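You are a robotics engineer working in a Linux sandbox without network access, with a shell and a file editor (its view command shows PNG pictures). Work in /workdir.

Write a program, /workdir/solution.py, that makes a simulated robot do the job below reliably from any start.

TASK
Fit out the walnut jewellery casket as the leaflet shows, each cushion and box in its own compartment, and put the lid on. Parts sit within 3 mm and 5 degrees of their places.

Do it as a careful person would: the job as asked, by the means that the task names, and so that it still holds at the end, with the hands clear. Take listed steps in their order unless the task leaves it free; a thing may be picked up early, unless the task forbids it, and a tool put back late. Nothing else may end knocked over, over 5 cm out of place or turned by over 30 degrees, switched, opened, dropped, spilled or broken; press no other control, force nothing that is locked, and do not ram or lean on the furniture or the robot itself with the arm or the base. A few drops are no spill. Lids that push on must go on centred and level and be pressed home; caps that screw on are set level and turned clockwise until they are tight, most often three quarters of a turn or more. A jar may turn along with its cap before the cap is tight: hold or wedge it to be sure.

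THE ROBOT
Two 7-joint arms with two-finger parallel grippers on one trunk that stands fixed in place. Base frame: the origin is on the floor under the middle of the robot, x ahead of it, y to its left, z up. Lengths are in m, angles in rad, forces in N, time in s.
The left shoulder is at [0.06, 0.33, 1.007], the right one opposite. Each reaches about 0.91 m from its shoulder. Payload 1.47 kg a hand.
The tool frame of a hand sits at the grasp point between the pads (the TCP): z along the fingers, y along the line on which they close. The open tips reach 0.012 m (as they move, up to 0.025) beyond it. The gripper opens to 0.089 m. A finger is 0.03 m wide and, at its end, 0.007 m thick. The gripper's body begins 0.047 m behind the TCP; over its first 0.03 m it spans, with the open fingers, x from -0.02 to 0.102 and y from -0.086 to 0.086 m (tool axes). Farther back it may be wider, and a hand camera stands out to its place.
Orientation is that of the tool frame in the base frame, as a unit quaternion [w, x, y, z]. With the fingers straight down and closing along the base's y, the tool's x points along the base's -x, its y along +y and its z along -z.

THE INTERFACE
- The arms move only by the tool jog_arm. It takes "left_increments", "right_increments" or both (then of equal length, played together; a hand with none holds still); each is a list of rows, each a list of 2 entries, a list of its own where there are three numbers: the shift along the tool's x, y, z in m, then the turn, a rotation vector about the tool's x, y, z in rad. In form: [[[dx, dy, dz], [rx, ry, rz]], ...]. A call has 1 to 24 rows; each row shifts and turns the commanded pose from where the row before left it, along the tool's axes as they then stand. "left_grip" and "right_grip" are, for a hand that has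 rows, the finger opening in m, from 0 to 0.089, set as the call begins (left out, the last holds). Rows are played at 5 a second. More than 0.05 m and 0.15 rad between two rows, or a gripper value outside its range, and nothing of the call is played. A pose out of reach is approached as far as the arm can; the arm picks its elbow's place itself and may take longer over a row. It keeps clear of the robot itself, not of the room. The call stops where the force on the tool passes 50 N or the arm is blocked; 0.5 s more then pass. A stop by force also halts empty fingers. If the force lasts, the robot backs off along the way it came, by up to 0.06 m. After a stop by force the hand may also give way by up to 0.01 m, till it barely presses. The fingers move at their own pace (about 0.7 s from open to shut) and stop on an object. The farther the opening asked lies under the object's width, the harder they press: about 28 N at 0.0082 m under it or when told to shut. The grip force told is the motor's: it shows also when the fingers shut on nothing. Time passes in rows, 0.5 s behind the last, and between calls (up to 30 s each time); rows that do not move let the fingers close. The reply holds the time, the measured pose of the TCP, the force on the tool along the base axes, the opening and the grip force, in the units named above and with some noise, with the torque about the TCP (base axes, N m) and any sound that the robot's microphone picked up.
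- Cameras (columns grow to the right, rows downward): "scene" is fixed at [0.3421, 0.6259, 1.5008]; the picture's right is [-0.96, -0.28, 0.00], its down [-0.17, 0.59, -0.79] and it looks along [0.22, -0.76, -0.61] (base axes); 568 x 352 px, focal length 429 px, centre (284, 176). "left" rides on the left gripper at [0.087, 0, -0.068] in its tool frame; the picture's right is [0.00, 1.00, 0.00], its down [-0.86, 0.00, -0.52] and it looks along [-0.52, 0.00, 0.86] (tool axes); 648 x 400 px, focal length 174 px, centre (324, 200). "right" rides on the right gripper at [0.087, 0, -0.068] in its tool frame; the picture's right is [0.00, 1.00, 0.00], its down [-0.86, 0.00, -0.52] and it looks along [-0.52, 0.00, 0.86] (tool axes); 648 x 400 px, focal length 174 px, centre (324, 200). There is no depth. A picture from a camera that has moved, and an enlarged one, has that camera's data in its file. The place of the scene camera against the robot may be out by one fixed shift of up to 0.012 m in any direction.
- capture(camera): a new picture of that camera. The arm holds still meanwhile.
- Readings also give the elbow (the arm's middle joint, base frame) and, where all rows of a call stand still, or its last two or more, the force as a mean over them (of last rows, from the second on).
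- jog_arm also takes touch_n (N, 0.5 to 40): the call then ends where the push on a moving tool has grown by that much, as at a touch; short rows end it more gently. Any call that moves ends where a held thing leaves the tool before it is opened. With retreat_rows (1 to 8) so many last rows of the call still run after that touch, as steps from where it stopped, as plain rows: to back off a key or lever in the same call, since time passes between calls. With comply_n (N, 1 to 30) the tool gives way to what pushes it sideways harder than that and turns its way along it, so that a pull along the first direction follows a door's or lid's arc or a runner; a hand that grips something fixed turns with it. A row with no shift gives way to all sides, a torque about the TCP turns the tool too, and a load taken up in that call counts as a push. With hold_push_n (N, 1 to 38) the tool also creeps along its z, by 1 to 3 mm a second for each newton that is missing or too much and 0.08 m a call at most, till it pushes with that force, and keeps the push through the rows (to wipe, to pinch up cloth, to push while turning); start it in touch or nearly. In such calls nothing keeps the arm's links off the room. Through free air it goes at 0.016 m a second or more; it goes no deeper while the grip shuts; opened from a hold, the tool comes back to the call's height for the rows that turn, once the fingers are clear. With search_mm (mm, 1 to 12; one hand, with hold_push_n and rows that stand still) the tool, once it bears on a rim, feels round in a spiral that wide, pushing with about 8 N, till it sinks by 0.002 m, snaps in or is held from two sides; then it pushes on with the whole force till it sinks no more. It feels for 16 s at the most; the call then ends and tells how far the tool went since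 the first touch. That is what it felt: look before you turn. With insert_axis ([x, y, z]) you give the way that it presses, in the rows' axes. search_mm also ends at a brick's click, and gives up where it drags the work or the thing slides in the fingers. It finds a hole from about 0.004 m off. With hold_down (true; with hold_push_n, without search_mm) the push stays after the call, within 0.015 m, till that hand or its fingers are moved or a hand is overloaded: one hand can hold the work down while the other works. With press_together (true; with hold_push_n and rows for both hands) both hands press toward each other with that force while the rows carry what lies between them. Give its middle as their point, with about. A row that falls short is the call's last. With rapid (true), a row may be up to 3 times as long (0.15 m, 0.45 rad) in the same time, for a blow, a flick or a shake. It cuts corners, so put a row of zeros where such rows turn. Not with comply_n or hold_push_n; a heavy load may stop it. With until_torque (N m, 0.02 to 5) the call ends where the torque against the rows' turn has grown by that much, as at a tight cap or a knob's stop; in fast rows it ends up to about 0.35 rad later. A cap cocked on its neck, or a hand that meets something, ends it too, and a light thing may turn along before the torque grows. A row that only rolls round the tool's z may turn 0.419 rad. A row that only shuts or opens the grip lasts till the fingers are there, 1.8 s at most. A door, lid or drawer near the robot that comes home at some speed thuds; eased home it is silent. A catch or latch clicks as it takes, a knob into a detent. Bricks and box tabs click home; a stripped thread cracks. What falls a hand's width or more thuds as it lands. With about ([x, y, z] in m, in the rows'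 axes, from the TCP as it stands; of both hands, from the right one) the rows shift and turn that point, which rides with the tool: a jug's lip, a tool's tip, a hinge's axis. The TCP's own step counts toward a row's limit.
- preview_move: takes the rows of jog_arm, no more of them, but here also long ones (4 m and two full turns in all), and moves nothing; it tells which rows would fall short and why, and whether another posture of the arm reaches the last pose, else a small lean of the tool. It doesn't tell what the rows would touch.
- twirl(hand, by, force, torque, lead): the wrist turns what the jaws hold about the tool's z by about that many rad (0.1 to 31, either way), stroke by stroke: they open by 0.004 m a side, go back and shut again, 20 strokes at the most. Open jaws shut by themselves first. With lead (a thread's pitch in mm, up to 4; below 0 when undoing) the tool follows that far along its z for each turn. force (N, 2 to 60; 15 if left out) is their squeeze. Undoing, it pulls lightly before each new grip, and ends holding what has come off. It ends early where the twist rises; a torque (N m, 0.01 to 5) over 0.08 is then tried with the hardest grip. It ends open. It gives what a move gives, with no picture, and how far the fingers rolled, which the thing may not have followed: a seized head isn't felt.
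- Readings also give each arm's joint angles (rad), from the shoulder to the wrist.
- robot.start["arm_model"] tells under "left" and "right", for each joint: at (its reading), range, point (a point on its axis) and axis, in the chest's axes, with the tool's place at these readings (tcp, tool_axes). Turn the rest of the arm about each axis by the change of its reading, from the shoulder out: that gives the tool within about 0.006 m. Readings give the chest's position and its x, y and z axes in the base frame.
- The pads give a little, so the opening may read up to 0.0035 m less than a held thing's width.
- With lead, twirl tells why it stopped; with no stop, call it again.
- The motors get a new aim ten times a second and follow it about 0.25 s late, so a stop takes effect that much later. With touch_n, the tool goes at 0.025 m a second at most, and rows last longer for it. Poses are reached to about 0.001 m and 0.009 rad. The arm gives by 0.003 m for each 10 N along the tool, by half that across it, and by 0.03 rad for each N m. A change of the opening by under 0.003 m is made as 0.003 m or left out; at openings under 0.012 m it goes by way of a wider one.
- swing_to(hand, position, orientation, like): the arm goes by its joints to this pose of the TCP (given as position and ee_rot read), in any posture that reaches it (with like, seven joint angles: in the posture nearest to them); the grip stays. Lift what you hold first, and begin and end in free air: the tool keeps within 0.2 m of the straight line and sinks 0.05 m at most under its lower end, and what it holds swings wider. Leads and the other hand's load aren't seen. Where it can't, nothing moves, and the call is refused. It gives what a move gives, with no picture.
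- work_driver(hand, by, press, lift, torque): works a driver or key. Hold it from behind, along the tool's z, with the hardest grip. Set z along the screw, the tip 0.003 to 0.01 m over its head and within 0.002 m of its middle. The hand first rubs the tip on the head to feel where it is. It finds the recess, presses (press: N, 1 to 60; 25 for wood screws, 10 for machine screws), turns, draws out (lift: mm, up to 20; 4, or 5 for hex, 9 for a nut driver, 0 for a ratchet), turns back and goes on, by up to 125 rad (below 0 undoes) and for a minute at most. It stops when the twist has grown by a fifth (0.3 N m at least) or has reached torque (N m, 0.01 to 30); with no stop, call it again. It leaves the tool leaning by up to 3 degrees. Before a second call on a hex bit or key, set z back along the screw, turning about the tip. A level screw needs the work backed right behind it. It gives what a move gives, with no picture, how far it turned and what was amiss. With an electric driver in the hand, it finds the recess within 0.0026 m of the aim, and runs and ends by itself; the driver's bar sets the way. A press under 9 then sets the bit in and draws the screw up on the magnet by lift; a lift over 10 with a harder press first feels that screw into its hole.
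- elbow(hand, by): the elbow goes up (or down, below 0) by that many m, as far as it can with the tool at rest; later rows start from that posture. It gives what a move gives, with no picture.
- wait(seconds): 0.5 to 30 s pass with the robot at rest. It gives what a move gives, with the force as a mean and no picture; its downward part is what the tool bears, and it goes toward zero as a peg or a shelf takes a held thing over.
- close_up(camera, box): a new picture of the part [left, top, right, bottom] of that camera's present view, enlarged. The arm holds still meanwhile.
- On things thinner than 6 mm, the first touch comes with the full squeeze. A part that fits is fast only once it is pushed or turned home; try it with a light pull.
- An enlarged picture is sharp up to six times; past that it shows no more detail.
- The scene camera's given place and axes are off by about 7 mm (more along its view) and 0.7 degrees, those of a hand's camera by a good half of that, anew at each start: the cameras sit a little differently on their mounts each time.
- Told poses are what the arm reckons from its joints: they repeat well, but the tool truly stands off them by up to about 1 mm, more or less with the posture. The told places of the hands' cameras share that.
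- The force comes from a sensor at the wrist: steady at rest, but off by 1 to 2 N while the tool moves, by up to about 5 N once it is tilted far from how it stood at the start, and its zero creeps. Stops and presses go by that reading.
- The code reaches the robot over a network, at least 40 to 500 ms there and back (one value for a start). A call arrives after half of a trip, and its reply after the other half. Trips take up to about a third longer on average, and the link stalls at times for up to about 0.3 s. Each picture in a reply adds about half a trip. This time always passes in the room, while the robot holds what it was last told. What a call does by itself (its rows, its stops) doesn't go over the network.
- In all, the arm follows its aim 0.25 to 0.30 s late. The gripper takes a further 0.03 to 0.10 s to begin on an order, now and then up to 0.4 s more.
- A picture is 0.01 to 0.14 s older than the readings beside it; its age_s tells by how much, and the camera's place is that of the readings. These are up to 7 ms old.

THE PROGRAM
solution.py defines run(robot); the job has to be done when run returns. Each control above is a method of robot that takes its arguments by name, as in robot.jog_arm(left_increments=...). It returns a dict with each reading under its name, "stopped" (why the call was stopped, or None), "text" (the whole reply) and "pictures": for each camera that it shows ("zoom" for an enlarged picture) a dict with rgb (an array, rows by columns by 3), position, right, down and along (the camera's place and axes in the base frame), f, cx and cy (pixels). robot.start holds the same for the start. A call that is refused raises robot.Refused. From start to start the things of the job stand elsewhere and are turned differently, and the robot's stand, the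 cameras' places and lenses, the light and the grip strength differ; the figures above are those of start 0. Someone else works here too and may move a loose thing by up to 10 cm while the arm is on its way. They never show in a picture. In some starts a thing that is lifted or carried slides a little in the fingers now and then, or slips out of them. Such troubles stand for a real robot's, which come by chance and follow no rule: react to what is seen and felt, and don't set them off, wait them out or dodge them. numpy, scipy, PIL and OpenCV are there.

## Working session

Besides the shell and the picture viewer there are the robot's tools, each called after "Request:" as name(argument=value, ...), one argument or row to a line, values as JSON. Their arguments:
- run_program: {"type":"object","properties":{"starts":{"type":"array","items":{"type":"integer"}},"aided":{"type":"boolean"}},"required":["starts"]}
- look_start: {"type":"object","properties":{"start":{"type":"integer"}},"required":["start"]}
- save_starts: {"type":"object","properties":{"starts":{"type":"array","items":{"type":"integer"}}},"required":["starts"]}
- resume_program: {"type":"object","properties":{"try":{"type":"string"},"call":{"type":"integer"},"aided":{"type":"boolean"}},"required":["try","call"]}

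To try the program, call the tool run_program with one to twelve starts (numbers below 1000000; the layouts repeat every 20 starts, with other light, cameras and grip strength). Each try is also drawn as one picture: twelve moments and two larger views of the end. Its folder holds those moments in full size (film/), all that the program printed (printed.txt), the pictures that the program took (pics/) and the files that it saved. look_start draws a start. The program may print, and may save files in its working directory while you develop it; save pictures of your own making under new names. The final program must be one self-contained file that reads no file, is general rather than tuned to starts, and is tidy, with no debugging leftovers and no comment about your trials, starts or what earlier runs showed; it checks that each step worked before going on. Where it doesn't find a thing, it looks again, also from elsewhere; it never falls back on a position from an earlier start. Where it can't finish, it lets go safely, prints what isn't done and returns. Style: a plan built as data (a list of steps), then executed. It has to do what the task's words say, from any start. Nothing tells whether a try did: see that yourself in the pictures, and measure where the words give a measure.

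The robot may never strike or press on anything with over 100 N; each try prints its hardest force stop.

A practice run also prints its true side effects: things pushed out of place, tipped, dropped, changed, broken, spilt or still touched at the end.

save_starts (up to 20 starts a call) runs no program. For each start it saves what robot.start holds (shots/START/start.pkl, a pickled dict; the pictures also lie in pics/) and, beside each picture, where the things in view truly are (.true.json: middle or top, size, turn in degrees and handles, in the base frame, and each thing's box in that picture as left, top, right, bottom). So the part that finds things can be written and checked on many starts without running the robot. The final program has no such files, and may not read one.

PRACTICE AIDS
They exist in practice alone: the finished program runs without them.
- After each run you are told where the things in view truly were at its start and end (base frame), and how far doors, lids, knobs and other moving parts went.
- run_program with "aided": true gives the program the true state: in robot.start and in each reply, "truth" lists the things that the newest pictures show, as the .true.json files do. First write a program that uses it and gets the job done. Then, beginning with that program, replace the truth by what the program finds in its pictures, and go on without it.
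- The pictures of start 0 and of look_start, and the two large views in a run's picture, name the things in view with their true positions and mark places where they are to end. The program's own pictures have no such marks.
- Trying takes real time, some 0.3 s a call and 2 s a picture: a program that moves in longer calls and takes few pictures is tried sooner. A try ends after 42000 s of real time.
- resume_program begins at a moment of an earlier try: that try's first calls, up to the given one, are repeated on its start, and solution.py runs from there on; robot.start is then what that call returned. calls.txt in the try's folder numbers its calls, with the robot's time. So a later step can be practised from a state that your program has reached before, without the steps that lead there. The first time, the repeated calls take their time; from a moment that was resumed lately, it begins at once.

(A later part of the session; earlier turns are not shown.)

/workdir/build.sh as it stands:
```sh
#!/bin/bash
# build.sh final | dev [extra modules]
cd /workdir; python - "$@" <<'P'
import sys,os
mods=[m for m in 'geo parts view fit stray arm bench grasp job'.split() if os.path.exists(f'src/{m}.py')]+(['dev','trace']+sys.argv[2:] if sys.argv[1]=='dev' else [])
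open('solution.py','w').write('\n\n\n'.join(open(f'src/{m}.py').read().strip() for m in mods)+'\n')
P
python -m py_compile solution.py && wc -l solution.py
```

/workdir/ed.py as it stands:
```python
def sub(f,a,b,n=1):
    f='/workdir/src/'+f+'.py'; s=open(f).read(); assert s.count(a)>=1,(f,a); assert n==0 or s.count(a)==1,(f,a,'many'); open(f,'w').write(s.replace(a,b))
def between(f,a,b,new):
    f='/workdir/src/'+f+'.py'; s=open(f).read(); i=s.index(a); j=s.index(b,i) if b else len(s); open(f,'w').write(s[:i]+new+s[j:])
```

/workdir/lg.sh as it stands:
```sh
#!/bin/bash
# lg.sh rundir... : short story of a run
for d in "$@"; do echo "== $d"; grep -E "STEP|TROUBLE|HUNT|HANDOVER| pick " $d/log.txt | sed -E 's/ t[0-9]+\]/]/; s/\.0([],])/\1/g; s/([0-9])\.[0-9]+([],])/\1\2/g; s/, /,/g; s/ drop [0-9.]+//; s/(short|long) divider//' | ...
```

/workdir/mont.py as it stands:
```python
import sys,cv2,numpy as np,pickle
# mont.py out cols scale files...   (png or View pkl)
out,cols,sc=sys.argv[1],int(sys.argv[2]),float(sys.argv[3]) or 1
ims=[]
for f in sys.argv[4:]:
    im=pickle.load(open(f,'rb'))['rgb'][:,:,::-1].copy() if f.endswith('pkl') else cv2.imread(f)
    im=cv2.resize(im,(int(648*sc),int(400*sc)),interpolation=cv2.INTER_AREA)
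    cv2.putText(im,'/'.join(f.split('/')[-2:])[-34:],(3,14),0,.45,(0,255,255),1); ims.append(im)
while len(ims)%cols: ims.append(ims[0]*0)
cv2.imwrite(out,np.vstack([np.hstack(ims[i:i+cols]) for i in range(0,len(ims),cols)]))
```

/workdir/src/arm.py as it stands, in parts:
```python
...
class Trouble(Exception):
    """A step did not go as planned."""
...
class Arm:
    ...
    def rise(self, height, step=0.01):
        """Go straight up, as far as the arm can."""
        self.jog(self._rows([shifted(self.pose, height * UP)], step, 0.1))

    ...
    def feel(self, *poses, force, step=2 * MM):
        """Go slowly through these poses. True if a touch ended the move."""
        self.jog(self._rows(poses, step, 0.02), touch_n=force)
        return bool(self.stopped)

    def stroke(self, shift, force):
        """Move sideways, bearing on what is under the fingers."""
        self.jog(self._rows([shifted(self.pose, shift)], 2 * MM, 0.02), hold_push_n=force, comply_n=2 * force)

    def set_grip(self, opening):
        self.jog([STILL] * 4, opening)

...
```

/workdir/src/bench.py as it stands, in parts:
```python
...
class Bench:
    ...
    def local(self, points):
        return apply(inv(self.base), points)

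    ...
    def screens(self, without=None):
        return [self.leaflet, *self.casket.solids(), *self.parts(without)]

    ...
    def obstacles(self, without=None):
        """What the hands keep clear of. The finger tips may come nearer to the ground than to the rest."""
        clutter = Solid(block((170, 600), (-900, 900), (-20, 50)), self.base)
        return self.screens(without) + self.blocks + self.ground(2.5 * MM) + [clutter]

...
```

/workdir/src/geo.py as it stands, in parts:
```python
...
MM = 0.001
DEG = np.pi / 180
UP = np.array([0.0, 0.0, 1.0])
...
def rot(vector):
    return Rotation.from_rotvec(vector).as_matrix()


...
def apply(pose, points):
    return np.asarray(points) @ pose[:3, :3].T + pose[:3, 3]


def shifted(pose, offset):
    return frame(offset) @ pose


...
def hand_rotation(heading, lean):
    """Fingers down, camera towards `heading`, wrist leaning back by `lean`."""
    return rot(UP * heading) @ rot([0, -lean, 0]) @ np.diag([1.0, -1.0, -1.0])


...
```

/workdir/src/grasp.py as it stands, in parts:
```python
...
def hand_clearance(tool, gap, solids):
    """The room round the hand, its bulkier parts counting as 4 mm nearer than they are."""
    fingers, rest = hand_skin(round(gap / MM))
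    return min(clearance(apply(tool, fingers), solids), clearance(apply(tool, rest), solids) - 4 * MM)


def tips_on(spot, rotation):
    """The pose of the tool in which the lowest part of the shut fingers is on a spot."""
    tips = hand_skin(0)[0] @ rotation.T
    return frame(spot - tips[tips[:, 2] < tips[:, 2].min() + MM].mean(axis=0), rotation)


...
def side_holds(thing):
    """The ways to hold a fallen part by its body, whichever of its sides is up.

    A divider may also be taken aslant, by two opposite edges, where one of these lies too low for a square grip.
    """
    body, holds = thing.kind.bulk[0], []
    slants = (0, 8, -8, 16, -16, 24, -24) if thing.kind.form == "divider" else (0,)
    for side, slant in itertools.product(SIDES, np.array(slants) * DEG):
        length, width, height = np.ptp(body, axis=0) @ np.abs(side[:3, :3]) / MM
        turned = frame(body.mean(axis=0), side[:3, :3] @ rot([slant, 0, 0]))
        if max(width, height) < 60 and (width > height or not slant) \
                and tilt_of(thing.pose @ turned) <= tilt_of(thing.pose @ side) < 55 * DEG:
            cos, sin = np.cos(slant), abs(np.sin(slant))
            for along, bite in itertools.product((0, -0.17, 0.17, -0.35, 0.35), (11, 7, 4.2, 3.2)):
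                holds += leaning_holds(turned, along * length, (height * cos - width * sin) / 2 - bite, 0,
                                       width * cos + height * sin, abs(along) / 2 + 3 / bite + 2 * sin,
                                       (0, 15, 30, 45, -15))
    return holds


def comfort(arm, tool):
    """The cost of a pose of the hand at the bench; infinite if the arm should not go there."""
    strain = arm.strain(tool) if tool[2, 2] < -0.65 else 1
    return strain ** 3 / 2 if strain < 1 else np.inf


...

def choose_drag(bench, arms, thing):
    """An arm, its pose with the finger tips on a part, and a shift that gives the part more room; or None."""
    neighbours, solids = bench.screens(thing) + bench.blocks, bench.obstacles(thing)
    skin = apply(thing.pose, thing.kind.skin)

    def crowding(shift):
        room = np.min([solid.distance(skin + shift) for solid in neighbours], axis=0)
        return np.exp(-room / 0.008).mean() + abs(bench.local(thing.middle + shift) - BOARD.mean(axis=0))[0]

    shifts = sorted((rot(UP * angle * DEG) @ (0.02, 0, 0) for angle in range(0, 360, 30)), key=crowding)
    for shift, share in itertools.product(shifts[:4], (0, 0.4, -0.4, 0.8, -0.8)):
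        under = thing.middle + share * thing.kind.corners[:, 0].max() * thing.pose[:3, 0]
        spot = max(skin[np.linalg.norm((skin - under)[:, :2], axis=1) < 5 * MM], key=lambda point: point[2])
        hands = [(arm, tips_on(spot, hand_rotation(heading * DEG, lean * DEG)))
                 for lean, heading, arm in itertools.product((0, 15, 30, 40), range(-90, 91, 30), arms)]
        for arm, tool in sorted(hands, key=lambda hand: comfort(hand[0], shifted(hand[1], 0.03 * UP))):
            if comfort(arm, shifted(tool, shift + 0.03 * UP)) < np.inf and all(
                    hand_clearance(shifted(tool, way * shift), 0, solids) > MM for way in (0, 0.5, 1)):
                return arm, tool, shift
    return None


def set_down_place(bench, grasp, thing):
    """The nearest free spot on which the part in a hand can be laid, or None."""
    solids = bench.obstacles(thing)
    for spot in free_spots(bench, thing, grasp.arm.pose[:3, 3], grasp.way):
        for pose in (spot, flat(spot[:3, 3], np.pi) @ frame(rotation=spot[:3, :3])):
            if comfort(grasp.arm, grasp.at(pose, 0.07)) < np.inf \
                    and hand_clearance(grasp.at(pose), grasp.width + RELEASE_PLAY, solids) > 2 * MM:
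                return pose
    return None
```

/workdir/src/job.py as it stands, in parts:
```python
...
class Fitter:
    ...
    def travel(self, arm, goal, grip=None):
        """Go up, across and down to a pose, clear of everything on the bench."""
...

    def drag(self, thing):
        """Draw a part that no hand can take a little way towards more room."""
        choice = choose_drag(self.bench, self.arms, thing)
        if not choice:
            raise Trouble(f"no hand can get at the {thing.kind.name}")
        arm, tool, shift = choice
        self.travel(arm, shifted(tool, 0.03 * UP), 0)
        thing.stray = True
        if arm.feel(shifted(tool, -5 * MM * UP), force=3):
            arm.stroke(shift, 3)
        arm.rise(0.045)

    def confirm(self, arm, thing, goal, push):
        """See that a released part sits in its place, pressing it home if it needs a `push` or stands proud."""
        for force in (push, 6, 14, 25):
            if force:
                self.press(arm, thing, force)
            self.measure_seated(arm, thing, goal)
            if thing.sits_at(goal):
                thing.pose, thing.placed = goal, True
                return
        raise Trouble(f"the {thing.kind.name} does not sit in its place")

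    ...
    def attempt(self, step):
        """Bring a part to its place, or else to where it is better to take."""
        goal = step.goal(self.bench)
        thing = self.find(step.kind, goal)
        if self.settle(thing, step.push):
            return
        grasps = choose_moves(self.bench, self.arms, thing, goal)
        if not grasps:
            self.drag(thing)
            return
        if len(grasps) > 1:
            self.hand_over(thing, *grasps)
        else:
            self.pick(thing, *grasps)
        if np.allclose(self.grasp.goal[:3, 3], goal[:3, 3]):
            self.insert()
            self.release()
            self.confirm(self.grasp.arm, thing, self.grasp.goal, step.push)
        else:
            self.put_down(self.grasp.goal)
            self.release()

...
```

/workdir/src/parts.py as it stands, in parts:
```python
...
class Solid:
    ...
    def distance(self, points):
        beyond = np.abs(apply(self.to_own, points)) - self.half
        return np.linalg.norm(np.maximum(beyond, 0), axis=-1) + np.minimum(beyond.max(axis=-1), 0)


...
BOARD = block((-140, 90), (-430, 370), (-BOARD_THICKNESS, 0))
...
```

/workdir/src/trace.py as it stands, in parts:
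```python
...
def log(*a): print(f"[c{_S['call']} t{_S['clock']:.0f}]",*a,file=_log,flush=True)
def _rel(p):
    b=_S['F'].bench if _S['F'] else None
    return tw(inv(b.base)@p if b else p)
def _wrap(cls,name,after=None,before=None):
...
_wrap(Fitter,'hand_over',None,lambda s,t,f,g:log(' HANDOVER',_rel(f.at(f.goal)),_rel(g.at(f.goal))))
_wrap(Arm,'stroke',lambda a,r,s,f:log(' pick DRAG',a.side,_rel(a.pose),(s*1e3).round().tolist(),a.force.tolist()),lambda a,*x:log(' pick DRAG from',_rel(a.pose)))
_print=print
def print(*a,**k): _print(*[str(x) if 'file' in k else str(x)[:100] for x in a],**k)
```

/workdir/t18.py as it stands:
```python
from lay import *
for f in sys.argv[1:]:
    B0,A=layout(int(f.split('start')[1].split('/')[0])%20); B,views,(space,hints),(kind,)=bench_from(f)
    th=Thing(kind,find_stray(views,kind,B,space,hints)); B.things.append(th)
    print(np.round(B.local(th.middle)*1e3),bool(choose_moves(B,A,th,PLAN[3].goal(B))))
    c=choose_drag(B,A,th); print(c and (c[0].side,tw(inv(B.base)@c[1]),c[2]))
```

Request:
run_program(
  starts=[150,156],
)

```text
start 150: the program ran to its end; ended at 986 s after 468 calls; force stops 0; side effects: none; picture: runs/023_start150/film.png
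truly, at the start (base frame, m): long divider middle [0.754, -0.19, 0.846], turned -96.0 degrees; short divider middle [0.706, -0.15, 0.846], turned -96.0 degrees; short divider middle [0.651, -0.145, 0.846], turned -96.0 degrees; short divider middle [0.596, -0.139, 0.846], turned -96.0 degrees; ring cushion middle [0.586, -0.244, 0.846], turned -96.0 degrees; ring cushion middle [0.674, -0.341, 0.846], turned 69.0 degrees; ring cushion middle [0.676, -0.262, 0.846], turned -96.0 degrees; ring cushion middle [0.579, -0.315, 0.846], turned -96.0 degrees; enamel earring box middle [0.639, 0.448, 0.847], turned 16.0 degrees; enamel earring box middle [0.618, 0.264, 0.847], turned -58.0 degrees; enamel earring box middle [0.618, 0.18, 0.847], turned -6.0 degrees; glazed casket lid middle [0.751, 0.323, 0.849], turned -96.0 degrees; rose face cloth middle [0.632, -0.573, 0.822], its own corners [[0.728, -0.719, 0.822], [0.777, -0.485, 0.822], [0.541, -0.433, 0.822], [0.492, -0.667, 0.822]], 100% lying open
truly, at the end (base frame, m): long divider middle [0.715, 0.071, 0.852], turned -96.0 degrees; short divider middle [0.71, 0.021, 0.852], turned -6.0 degrees; short divider middle [0.72, 0.121, 0.852], turned 174.0 degrees; short divider middle [0.715, 0.071, 0.852], turned -6.0 degrees; ring cushion middle [0.586, -0.244, 0.846], turned -96.0 degrees; ring cushion middle [0.674, -0.341, 0.846], turned 69.0 degrees; ring cushion middle [0.716, -0.095, 0.852], turned -97.0 degrees; ring cushion middle [0.738, -0.007, 0.852], turned -96.0 degrees; enamel earring box middle [0.639, 0.448, 0.847], turned 16.0 degrees; enamel earring box middle [0.618, 0.264, 0.847], turned -58.0 degrees; enamel earring box middle [0.618, 0.18, 0.847], turned -6.0 degrees; glazed casket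 lid middle [0.751, 0.323, 0.849], turned -96.0 degrees; rose face cloth middle [0.632, -0.573, 0.822], its own corners [[0.728, -0.719, 0.822], [0.777, -0.485, 0.822], [0.541, -0.433, 0.822], [0.492, -0.667, 0.822]], 100% lying open
truly, parts that move: wide middle drawer slides from 0 (shut) to 240 (open) mm: 0 at the start, 0 to 0 on the way, 0 at the end; curling wand switch turns from 0 (shut) to 50 (open) degrees: -0 at the start, -0 to -0 on the way, -0 at the end; roller drawer slides from 0 (shut) to 240 (open) mm: 0 at the start, 0 to 0 on the way, 0 at the end; clip drawer slides from 0 (shut) to 240 (open) mm: 0 at the start, 0 to 0 on the way, 0 at the end
short divider, right slots: DROP at 0.85
short divider, middle slots: DROP at 0.80
short divider, left slots: DROP at 0.71
blue cushion, back right: DROP at 0.70
Stopped: test over. Not done: blue cushion, front right; red cushion, back left; red cushion, front

start 156: the program ran to its end; ended at 861 s after 365 calls; force stops 0; side effects: none; picture: runs/023_start156/film.png
truly, at the start (base frame, m): long divider middle [0.654, -0.207, 0.839], turned -96.0 degrees; short divider middle [0.606, -0.167, 0.839], turned -96.0 degrees; short divider middle [0.551, -0.161, 0.839], turned -96.0 degrees; short divider middle [0.497, -0.155, 0.839], turned -96.0 degrees; ring cushion middle [0.486, -0.26, 0.839], turned -96.0 degrees; ring cushion middle [0.63, -0.364, 0.839], turned -54.0 degrees; ring cushion middle [0.575, -0.269, 0.839], turned -96.0 degrees; ring cushion middle [0.486, -0.351, 0.839], turned 115.0 degrees; enamel earring box middle [0.541, 0.378, 0.839], turned -100.0 degrees; enamel earring box middle [0.531, 0.281, 0.839], turned -42.0 degrees; enamel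 earring box middle [0.496, -0.039, 0.839], turned -7.0 degrees; glazed casket lid middle [0.652, 0.306, 0.842], turned -96.0 degrees; walnut jewellery casket middle [0.615, 0.053, 0.846], turned -96.0 degrees; casket work board middle [0.588, 0.026, 0.822], turned -96.0 degrees
truly, at the end (base frame, m): long divider middle [0.615, 0.054, 0.845], turned -96.0 degrees; short divider middle [0.637, -0.096, 0.826], turned -176.0 degrees; short divider middle [0.616, 0.053, 0.845], turned 174.0 degrees; short divider middle [0.61, 0.004, 0.845], turned 174.0 degrees; ring cushion middle [0.486, -0.26, 0.839], turned -96.0 degrees; ring cushion middle [0.63, -0.364, 0.839], turned -54.0 degrees; ring cushion middle [0.575, -0.269, 0.839], turned -96.0 degrees; ring cushion middle [0.486, -0.351, 0.839], turned 115.0 degrees; enamel earring box middle [0.541, 0.378, 0.839], turned -100.0 degrees; enamel earring box middle [0.531, 0.281, 0.839], turned -42.0 degrees; enamel earring box middle [0.496, -0.039, 0.839], turned -7.0 degrees; glazed casket lid middle [0.652, 0.306, 0.842], turned -96.0 degrees; rose face cloth middle [0.531, -0.59, 0.815], its own corners [[0.627, -0.736, 0.815], [0.676, -0.502, 0.815], [0.441, -0.449, 0.815], [0.391, -0.683, 0.815]], 100% lying open
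truly, parts that move: wide middle drawer slides from 0 (shut) to 240 (open) mm: 0 at the start, 0 to 0 on the way, 0 at the end; hair dryer switch turns from 0 (shut) to 50 (open) degrees: -0 at the start, -0 to -0 on the way, -0 at the end; curling wand switch turns from 0 (shut) to 50 (open) degrees: -0 at the start, -0 to -0 on the way, -0 at the end; roller drawer slides from 0 (shut) to 240 (open) mm: 0 at the start, 0 to 0 on the way, 0 at the end
short divider, right slots: DROP at 0.66
short divider, middle slots: DROP at 0.89
Stopped: gave up after 8 tries. Not done: short divider, left slots; blue cushion, back right; blue
```

```bash
cd /workdir && for s in 150 156; do ./lg.sh runs/023_start$s | grep -B1 -A2 "DRAG from" | grep -v "^--" | cut -c1-100 | head -22; done
```

```text
[c130]  HUNT 41  ([3,-48,39],'yaw',-148,'tilt',93)
[c132]  pick DRAG from [5,-50,71,144,-73,38]
[c133]  pick DRAG left [4,-35,71,143,-74,38] [0,20,0] [-0,-3,5]
[c142]  HUNT 45  ([2,-35,39],'yaw',-148,'tilt',93)
[c229]  HUNT 71  ([4,-63,42],'yaw',145,'tilt',82)
[c231]  pick DRAG from [7,-68,74,143,-74,38]
[c232]  pick DRAG left [7,-52,70,143,-73,38] [0,20,0] [-0,-1,4]
[c243]  HUNT 75  ([2,-58,41],'yaw',142,'tilt',85)
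[c328]  HUNT 101  ([9,-44,42],'yaw',-132,'tilt',72)
[c330]  pick DRAG from [11,-45,75,144,-73,38]
[c331]  pick DRAG left [2,-33,70,144,-73,38] [-10,17,0] [0,-1,3]
[c340]  HUNT 105  ([9,-43,42],'yaw',-132,'tilt',73)
[c204]  HUNT 63  ([27,-3,49],'yaw',5,'tilt',12)
[c206]  pick DRAG from [31,-9,98,125,-112,16]
[c207]  pick DRAG left [14,-23,93,125,-113,16] [-17,-10,0] [0,0,-0]
[c216]  HUNT 67  ([9,-10,40],'yaw',178,'tilt',81)
[c267]  HUNT 83  ([38,-147,3],'yaw',10,'tilt',86)
[c269]  pick DRAG from [37,-145,29,179,9,0]
[c270]  pick DRAG right [19,-138,29,179,9,0] [-17,10,0] [0,-1,2]
[c280]  HUNT 87  ([38,-147,2],'yaw',10,'tilt',86)
[c282]  pick DRAG from [37,-145,29,179,8,-0]
[c283]  pick DRAG right [19,-137,29,179,8,0] [-17,10,0] [1,-1,3]
[c293]  HUNT 91  ([38,-147,2],'yaw',10,'tilt',86)
[c295]  pick DRAG from [37,-144,29,179,9,-0]
[c296]  pick DRAG right [19,-136,29,179,9,-0] [-17,10,0] [1,-1,3]
[c306]  HUNT 95  ([38,-147,3],'yaw',10,'tilt',85)
[c308]  pick DRAG from [36,-145,29,179,9,0]
[c309]  pick DRAG right [19,-137,29,179,9,0] [-17,10,0] [1,-1,2]
[c319]  HUNT 99  ([37,-147,3],'yaw',10,'tilt',86)
[c321]  pick DRAG from [37,-144,29,179,9,-0]
[c322]  pick DRAG right [19,-136,29,179,10,-0] [-17,10,0] [1,-1,2]
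[c332]  HUNT 103  ([38,-147,3],'yaw',10,'tilt',79)
[c334]  pick DRAG from [37,-144,29,179,9,-0]
[c335]  pick DRAG right [20,-136,29,179,9,-0] [-17,10,0] [0,-1,3]
```

```bash
cd /workdir && R=runs/023_start156; python mont.py v/a.png 2 0.8 $R/f087.jpg $R/f090.jpg
```

```text
(no output)
```

View /workdir/v/a.png

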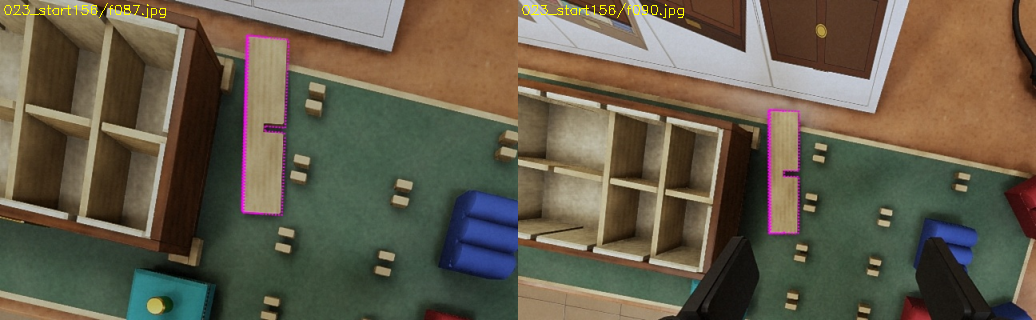

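```bash
cd /workdir && export OMP_NUM_THREADS=1 OPENBLAS_NUM_THREADS=1 && python - <<'E'
from ed import *
between('grasp','def choose_drag','def set_down_place','''def choose_push(bench, arms, thing):
    """An arm, its pose with the shut fingers behind a part, and a shift that gives the part more room; or None."""
    tall, solids = bench.screens(thing), bench.obstacles(thing)
    skin = apply(thing.pose, thing.kind.skin)

    def crowding(way):
        high, low = (np.min([solid.distance(skin + 0.02 * way) for solid in group], axis=0)
                     for group in (tall, bench.blocks))
        towards_edge = abs(bench.local(thing.middle + 0.02 * way) - BOARD.mean(axis=0))[0]
        return np.exp(-high / 0.02).mean() + (min(high.min(), low.min()) < -1.5 * MM) + (towards_edge / 0.12) ** 2

    hands = [(arm, hand_rotation(heading * DEG, lean * DEG))
             for lean, heading, arm in itertools.product((0, 20, 35), range(-120, 121, 30), arms)]
    hands.sort(key=lambda hand: comfort(hand[0], tips_on(thing.middle + 0.03 * UP, hand[1])))
    for way in sorted((rot(UP * angle * DEG)[:, 0] for angle in range(0, 360, 15)), key=crowding)[:10]:
        in_line = skin[np.abs((skin - thing.middle) @ np.cross(UP, way)) < 4 * MM]
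        edge = max(in_line, key=lambda point: point @ (UP - way))
        for back, (arm, rotation) in itertools.product((18, 11, 6, 3), hands):
            tool, shift = tips_on(edge - (back * way + 3 * UP) * MM, rotation), (20 + back) * MM * way
            if comfort(arm, shifted(tool, 0.03 * UP)) < np.inf and hand_clearance(tool, 0, thing.solids()) > MM \\
                    and all(hand_clearance(shifted(tool, share * shift), 0, solids) > 0.5 * MM
                            for share in (0, 0.3, 0.6, 1)):
                return arm, tool, shift
    return None


''')
between('job','    def drag(self','    def confirm','''    def push_clear(self, thing):
        """Slide a part that no hand can take a little way towards more room."""
        choice = choose_push(self.bench, self.arms, thing)
        if not choice:
            raise Trouble(f"no hand can get at the {thing.kind.name}")
        arm, tool, shift = choice
        self.travel(arm, shifted(tool, 0.03 * UP), 0)
        thing.stray = True
        arm.mishaps.append(arm.pose)
        arm.feel(tool, shifted(tool, shift), force=4)
        arm.rise(0.045)

''')
sub('job','self.drag(thing)','self.push_clear(thing)')
between('arm','    def stroke(','    def set_grip(','')
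sub('grasp','''            for along, bite in itertools.product((0, -0.17, 0.17, -0.35, 0.35), (11, 7, 4.2, 3.2)):''',
'''            spots = np.linspace(-0.4, 0.4, 2 * int(length / 22) + 1)
            for along, bite in itertools.product(spots if len(spots) > 1 else [0], (11, 7, 4.2, 3.2)):''')
sub('grasp','''            spots = np.linspace(-0.4, 0.4, 2 * int(length / 22) + 1)
            for along, bite in itertools.product(spots if len(spots) > 1 else [0], (11, 7, 4.2, 3.2)):''','''            spots = np.linspace(-0.4, 0.4, 2 * round(length / 22) + 1)
            for along, bite in itertools.product(spots, (11, 7, 4.2, 3.2)):''')
between('trace',"_wrap(Arm,'stroke'",'_print=print','''_cp=choose_push
def choose_push(*a):
    c=_cp(*a); log(' pick PUSH',c and (c[0].side,_rel(c[1]),(c[2]*1e3).round().tolist())); return c
''')
E
sed -i 's/choose_drag/choose_push/; s/print(np.round(B.local/t0=time.time(); print(np.round(B.local/; s/c\[2\]))$/c[2].round(3)),time.time()-t0)/' t18.py
python t18.py runs/022_start150/hunt081.pkl runs/019_start130/hunt215.pkl runs/023_start156/hunt087.pkl; ./build.sh dev drops drags
```

```text
[  3. -73.  39.] True
('right', [83.6, -90.57, 75.95, -130.94, -84.53, -41.28], array([-0.037,  0.01 ,  0.   ])) 2.790706157684326
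[ -57. -128.   15.] False
('left', [-26.74, -126.57, 52.88, 122.52, -110.84, 21.6], array([-0.037, -0.01 ,  0.   ])) 16.994826316833496
[  38. -147.    2.] True
('left', [85.67, -163.16, 29.57, 113.5, -102.09, 35.79], array([-0.033,  0.019,  0.   ])) 1.2970237731933594
2093 solution.py
```

```bash
cd /workdir && ls && wc -l src/*.py && cat build.sh && cat src/drags.py src/drops.py
```

```text
__pycache__
base.py
build.sh
cal.pkl
ed.py
exp.py
f_casket.py
f_casket_m.py
f_fin.py
f_parts.py
f_parts2.py
ik.py
lay.py
lg.sh
lib.py
mh.py
mont.py
pics
rel.py
runs
shapefit.py
shots
solution.py
src
st.py
start0
t1.py
t10.py
t11.py
t12.py
t13.py
t14.py
t15.py
t16.py
t17.py
t18.py
t2.py
t3.py
t4.py
t5.py
t6.py
t7.py
t8.py
t9.py
v
   184 src/arm.py
   235 src/bench.py
    19 src/dev.py
     7 src/drags.py
    19 src/drops.py
   175 src/fit.py
    96 src/geo.py
   256 src/grasp.py
   566 src/job.py
   222 src/parts.py
   165 src/stray.py
    70 src/trace.py
    55 src/view.py
  2069 total
#!/bin/bash
# build.sh final | dev [extra modules]
cd /workdir; python - "$@" <<'P'
import sys,os
mods=[m for m in 'geo parts view fit stray arm bench grasp job'.split() if os.path.exists(f'src/{m}.py')]+(['dev','trace']+sys.argv[2:] if sys.argv[1]=='dev' else [])
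open('solution.py','w').write('\n\n\n'.join(open(f'src/{m}.py').read().strip() for m in mods)+'\n')
P
python -m py_compile solution.py && wc -l solution.py
# dev only: every stray is dragged once first
_cm=choose_moves; _dr=[0]
def choose_moves(bench,arms,thing,goal):
    if thing.stray:
        _dr[0]^=1
        if _dr[0]: return None
    return _cm(bench,arms,thing,goal)
# dev only: open the fingers in mid carry, to exercise the recovery
_D={'rng':None,'todo':0}
_ins=Fitter.insert
def _insert(F):
    if _D['todo']:
        _D['todo']=0; a=F.grasp.arm; jog=a.jog; frac=_D['rng'].uniform(.4,1)
        def cut(rows,grip=None,**o):
            del a.jog; n=max(1,int((len(rows)-2)*frac)); jog(rows[:n]); jog(rows[n:n+2]+[STILL]*2,F.grasp.width+.025); a.rise(.03); a.set_grip(F.grasp.width-.008)
            raise Trouble(f'DROP at {frac:.2f}')
        a.jog=cut
    _ins(F)
Fitter.insert=_insert
_co=Fitter.carry_out
def _carry(F,step):
    _D['rng']=_D['rng'] or np.random.default_rng(int(F.bench.base[0,3]*1e6)); i=PLAN.index(step)
    if i>=LAST: raise Hopeless('test over')
    _D['todo']=i>=FIRST; _co(F,step)
Fitter.carry_out=_carry
FIRST,LAST=1,5
```

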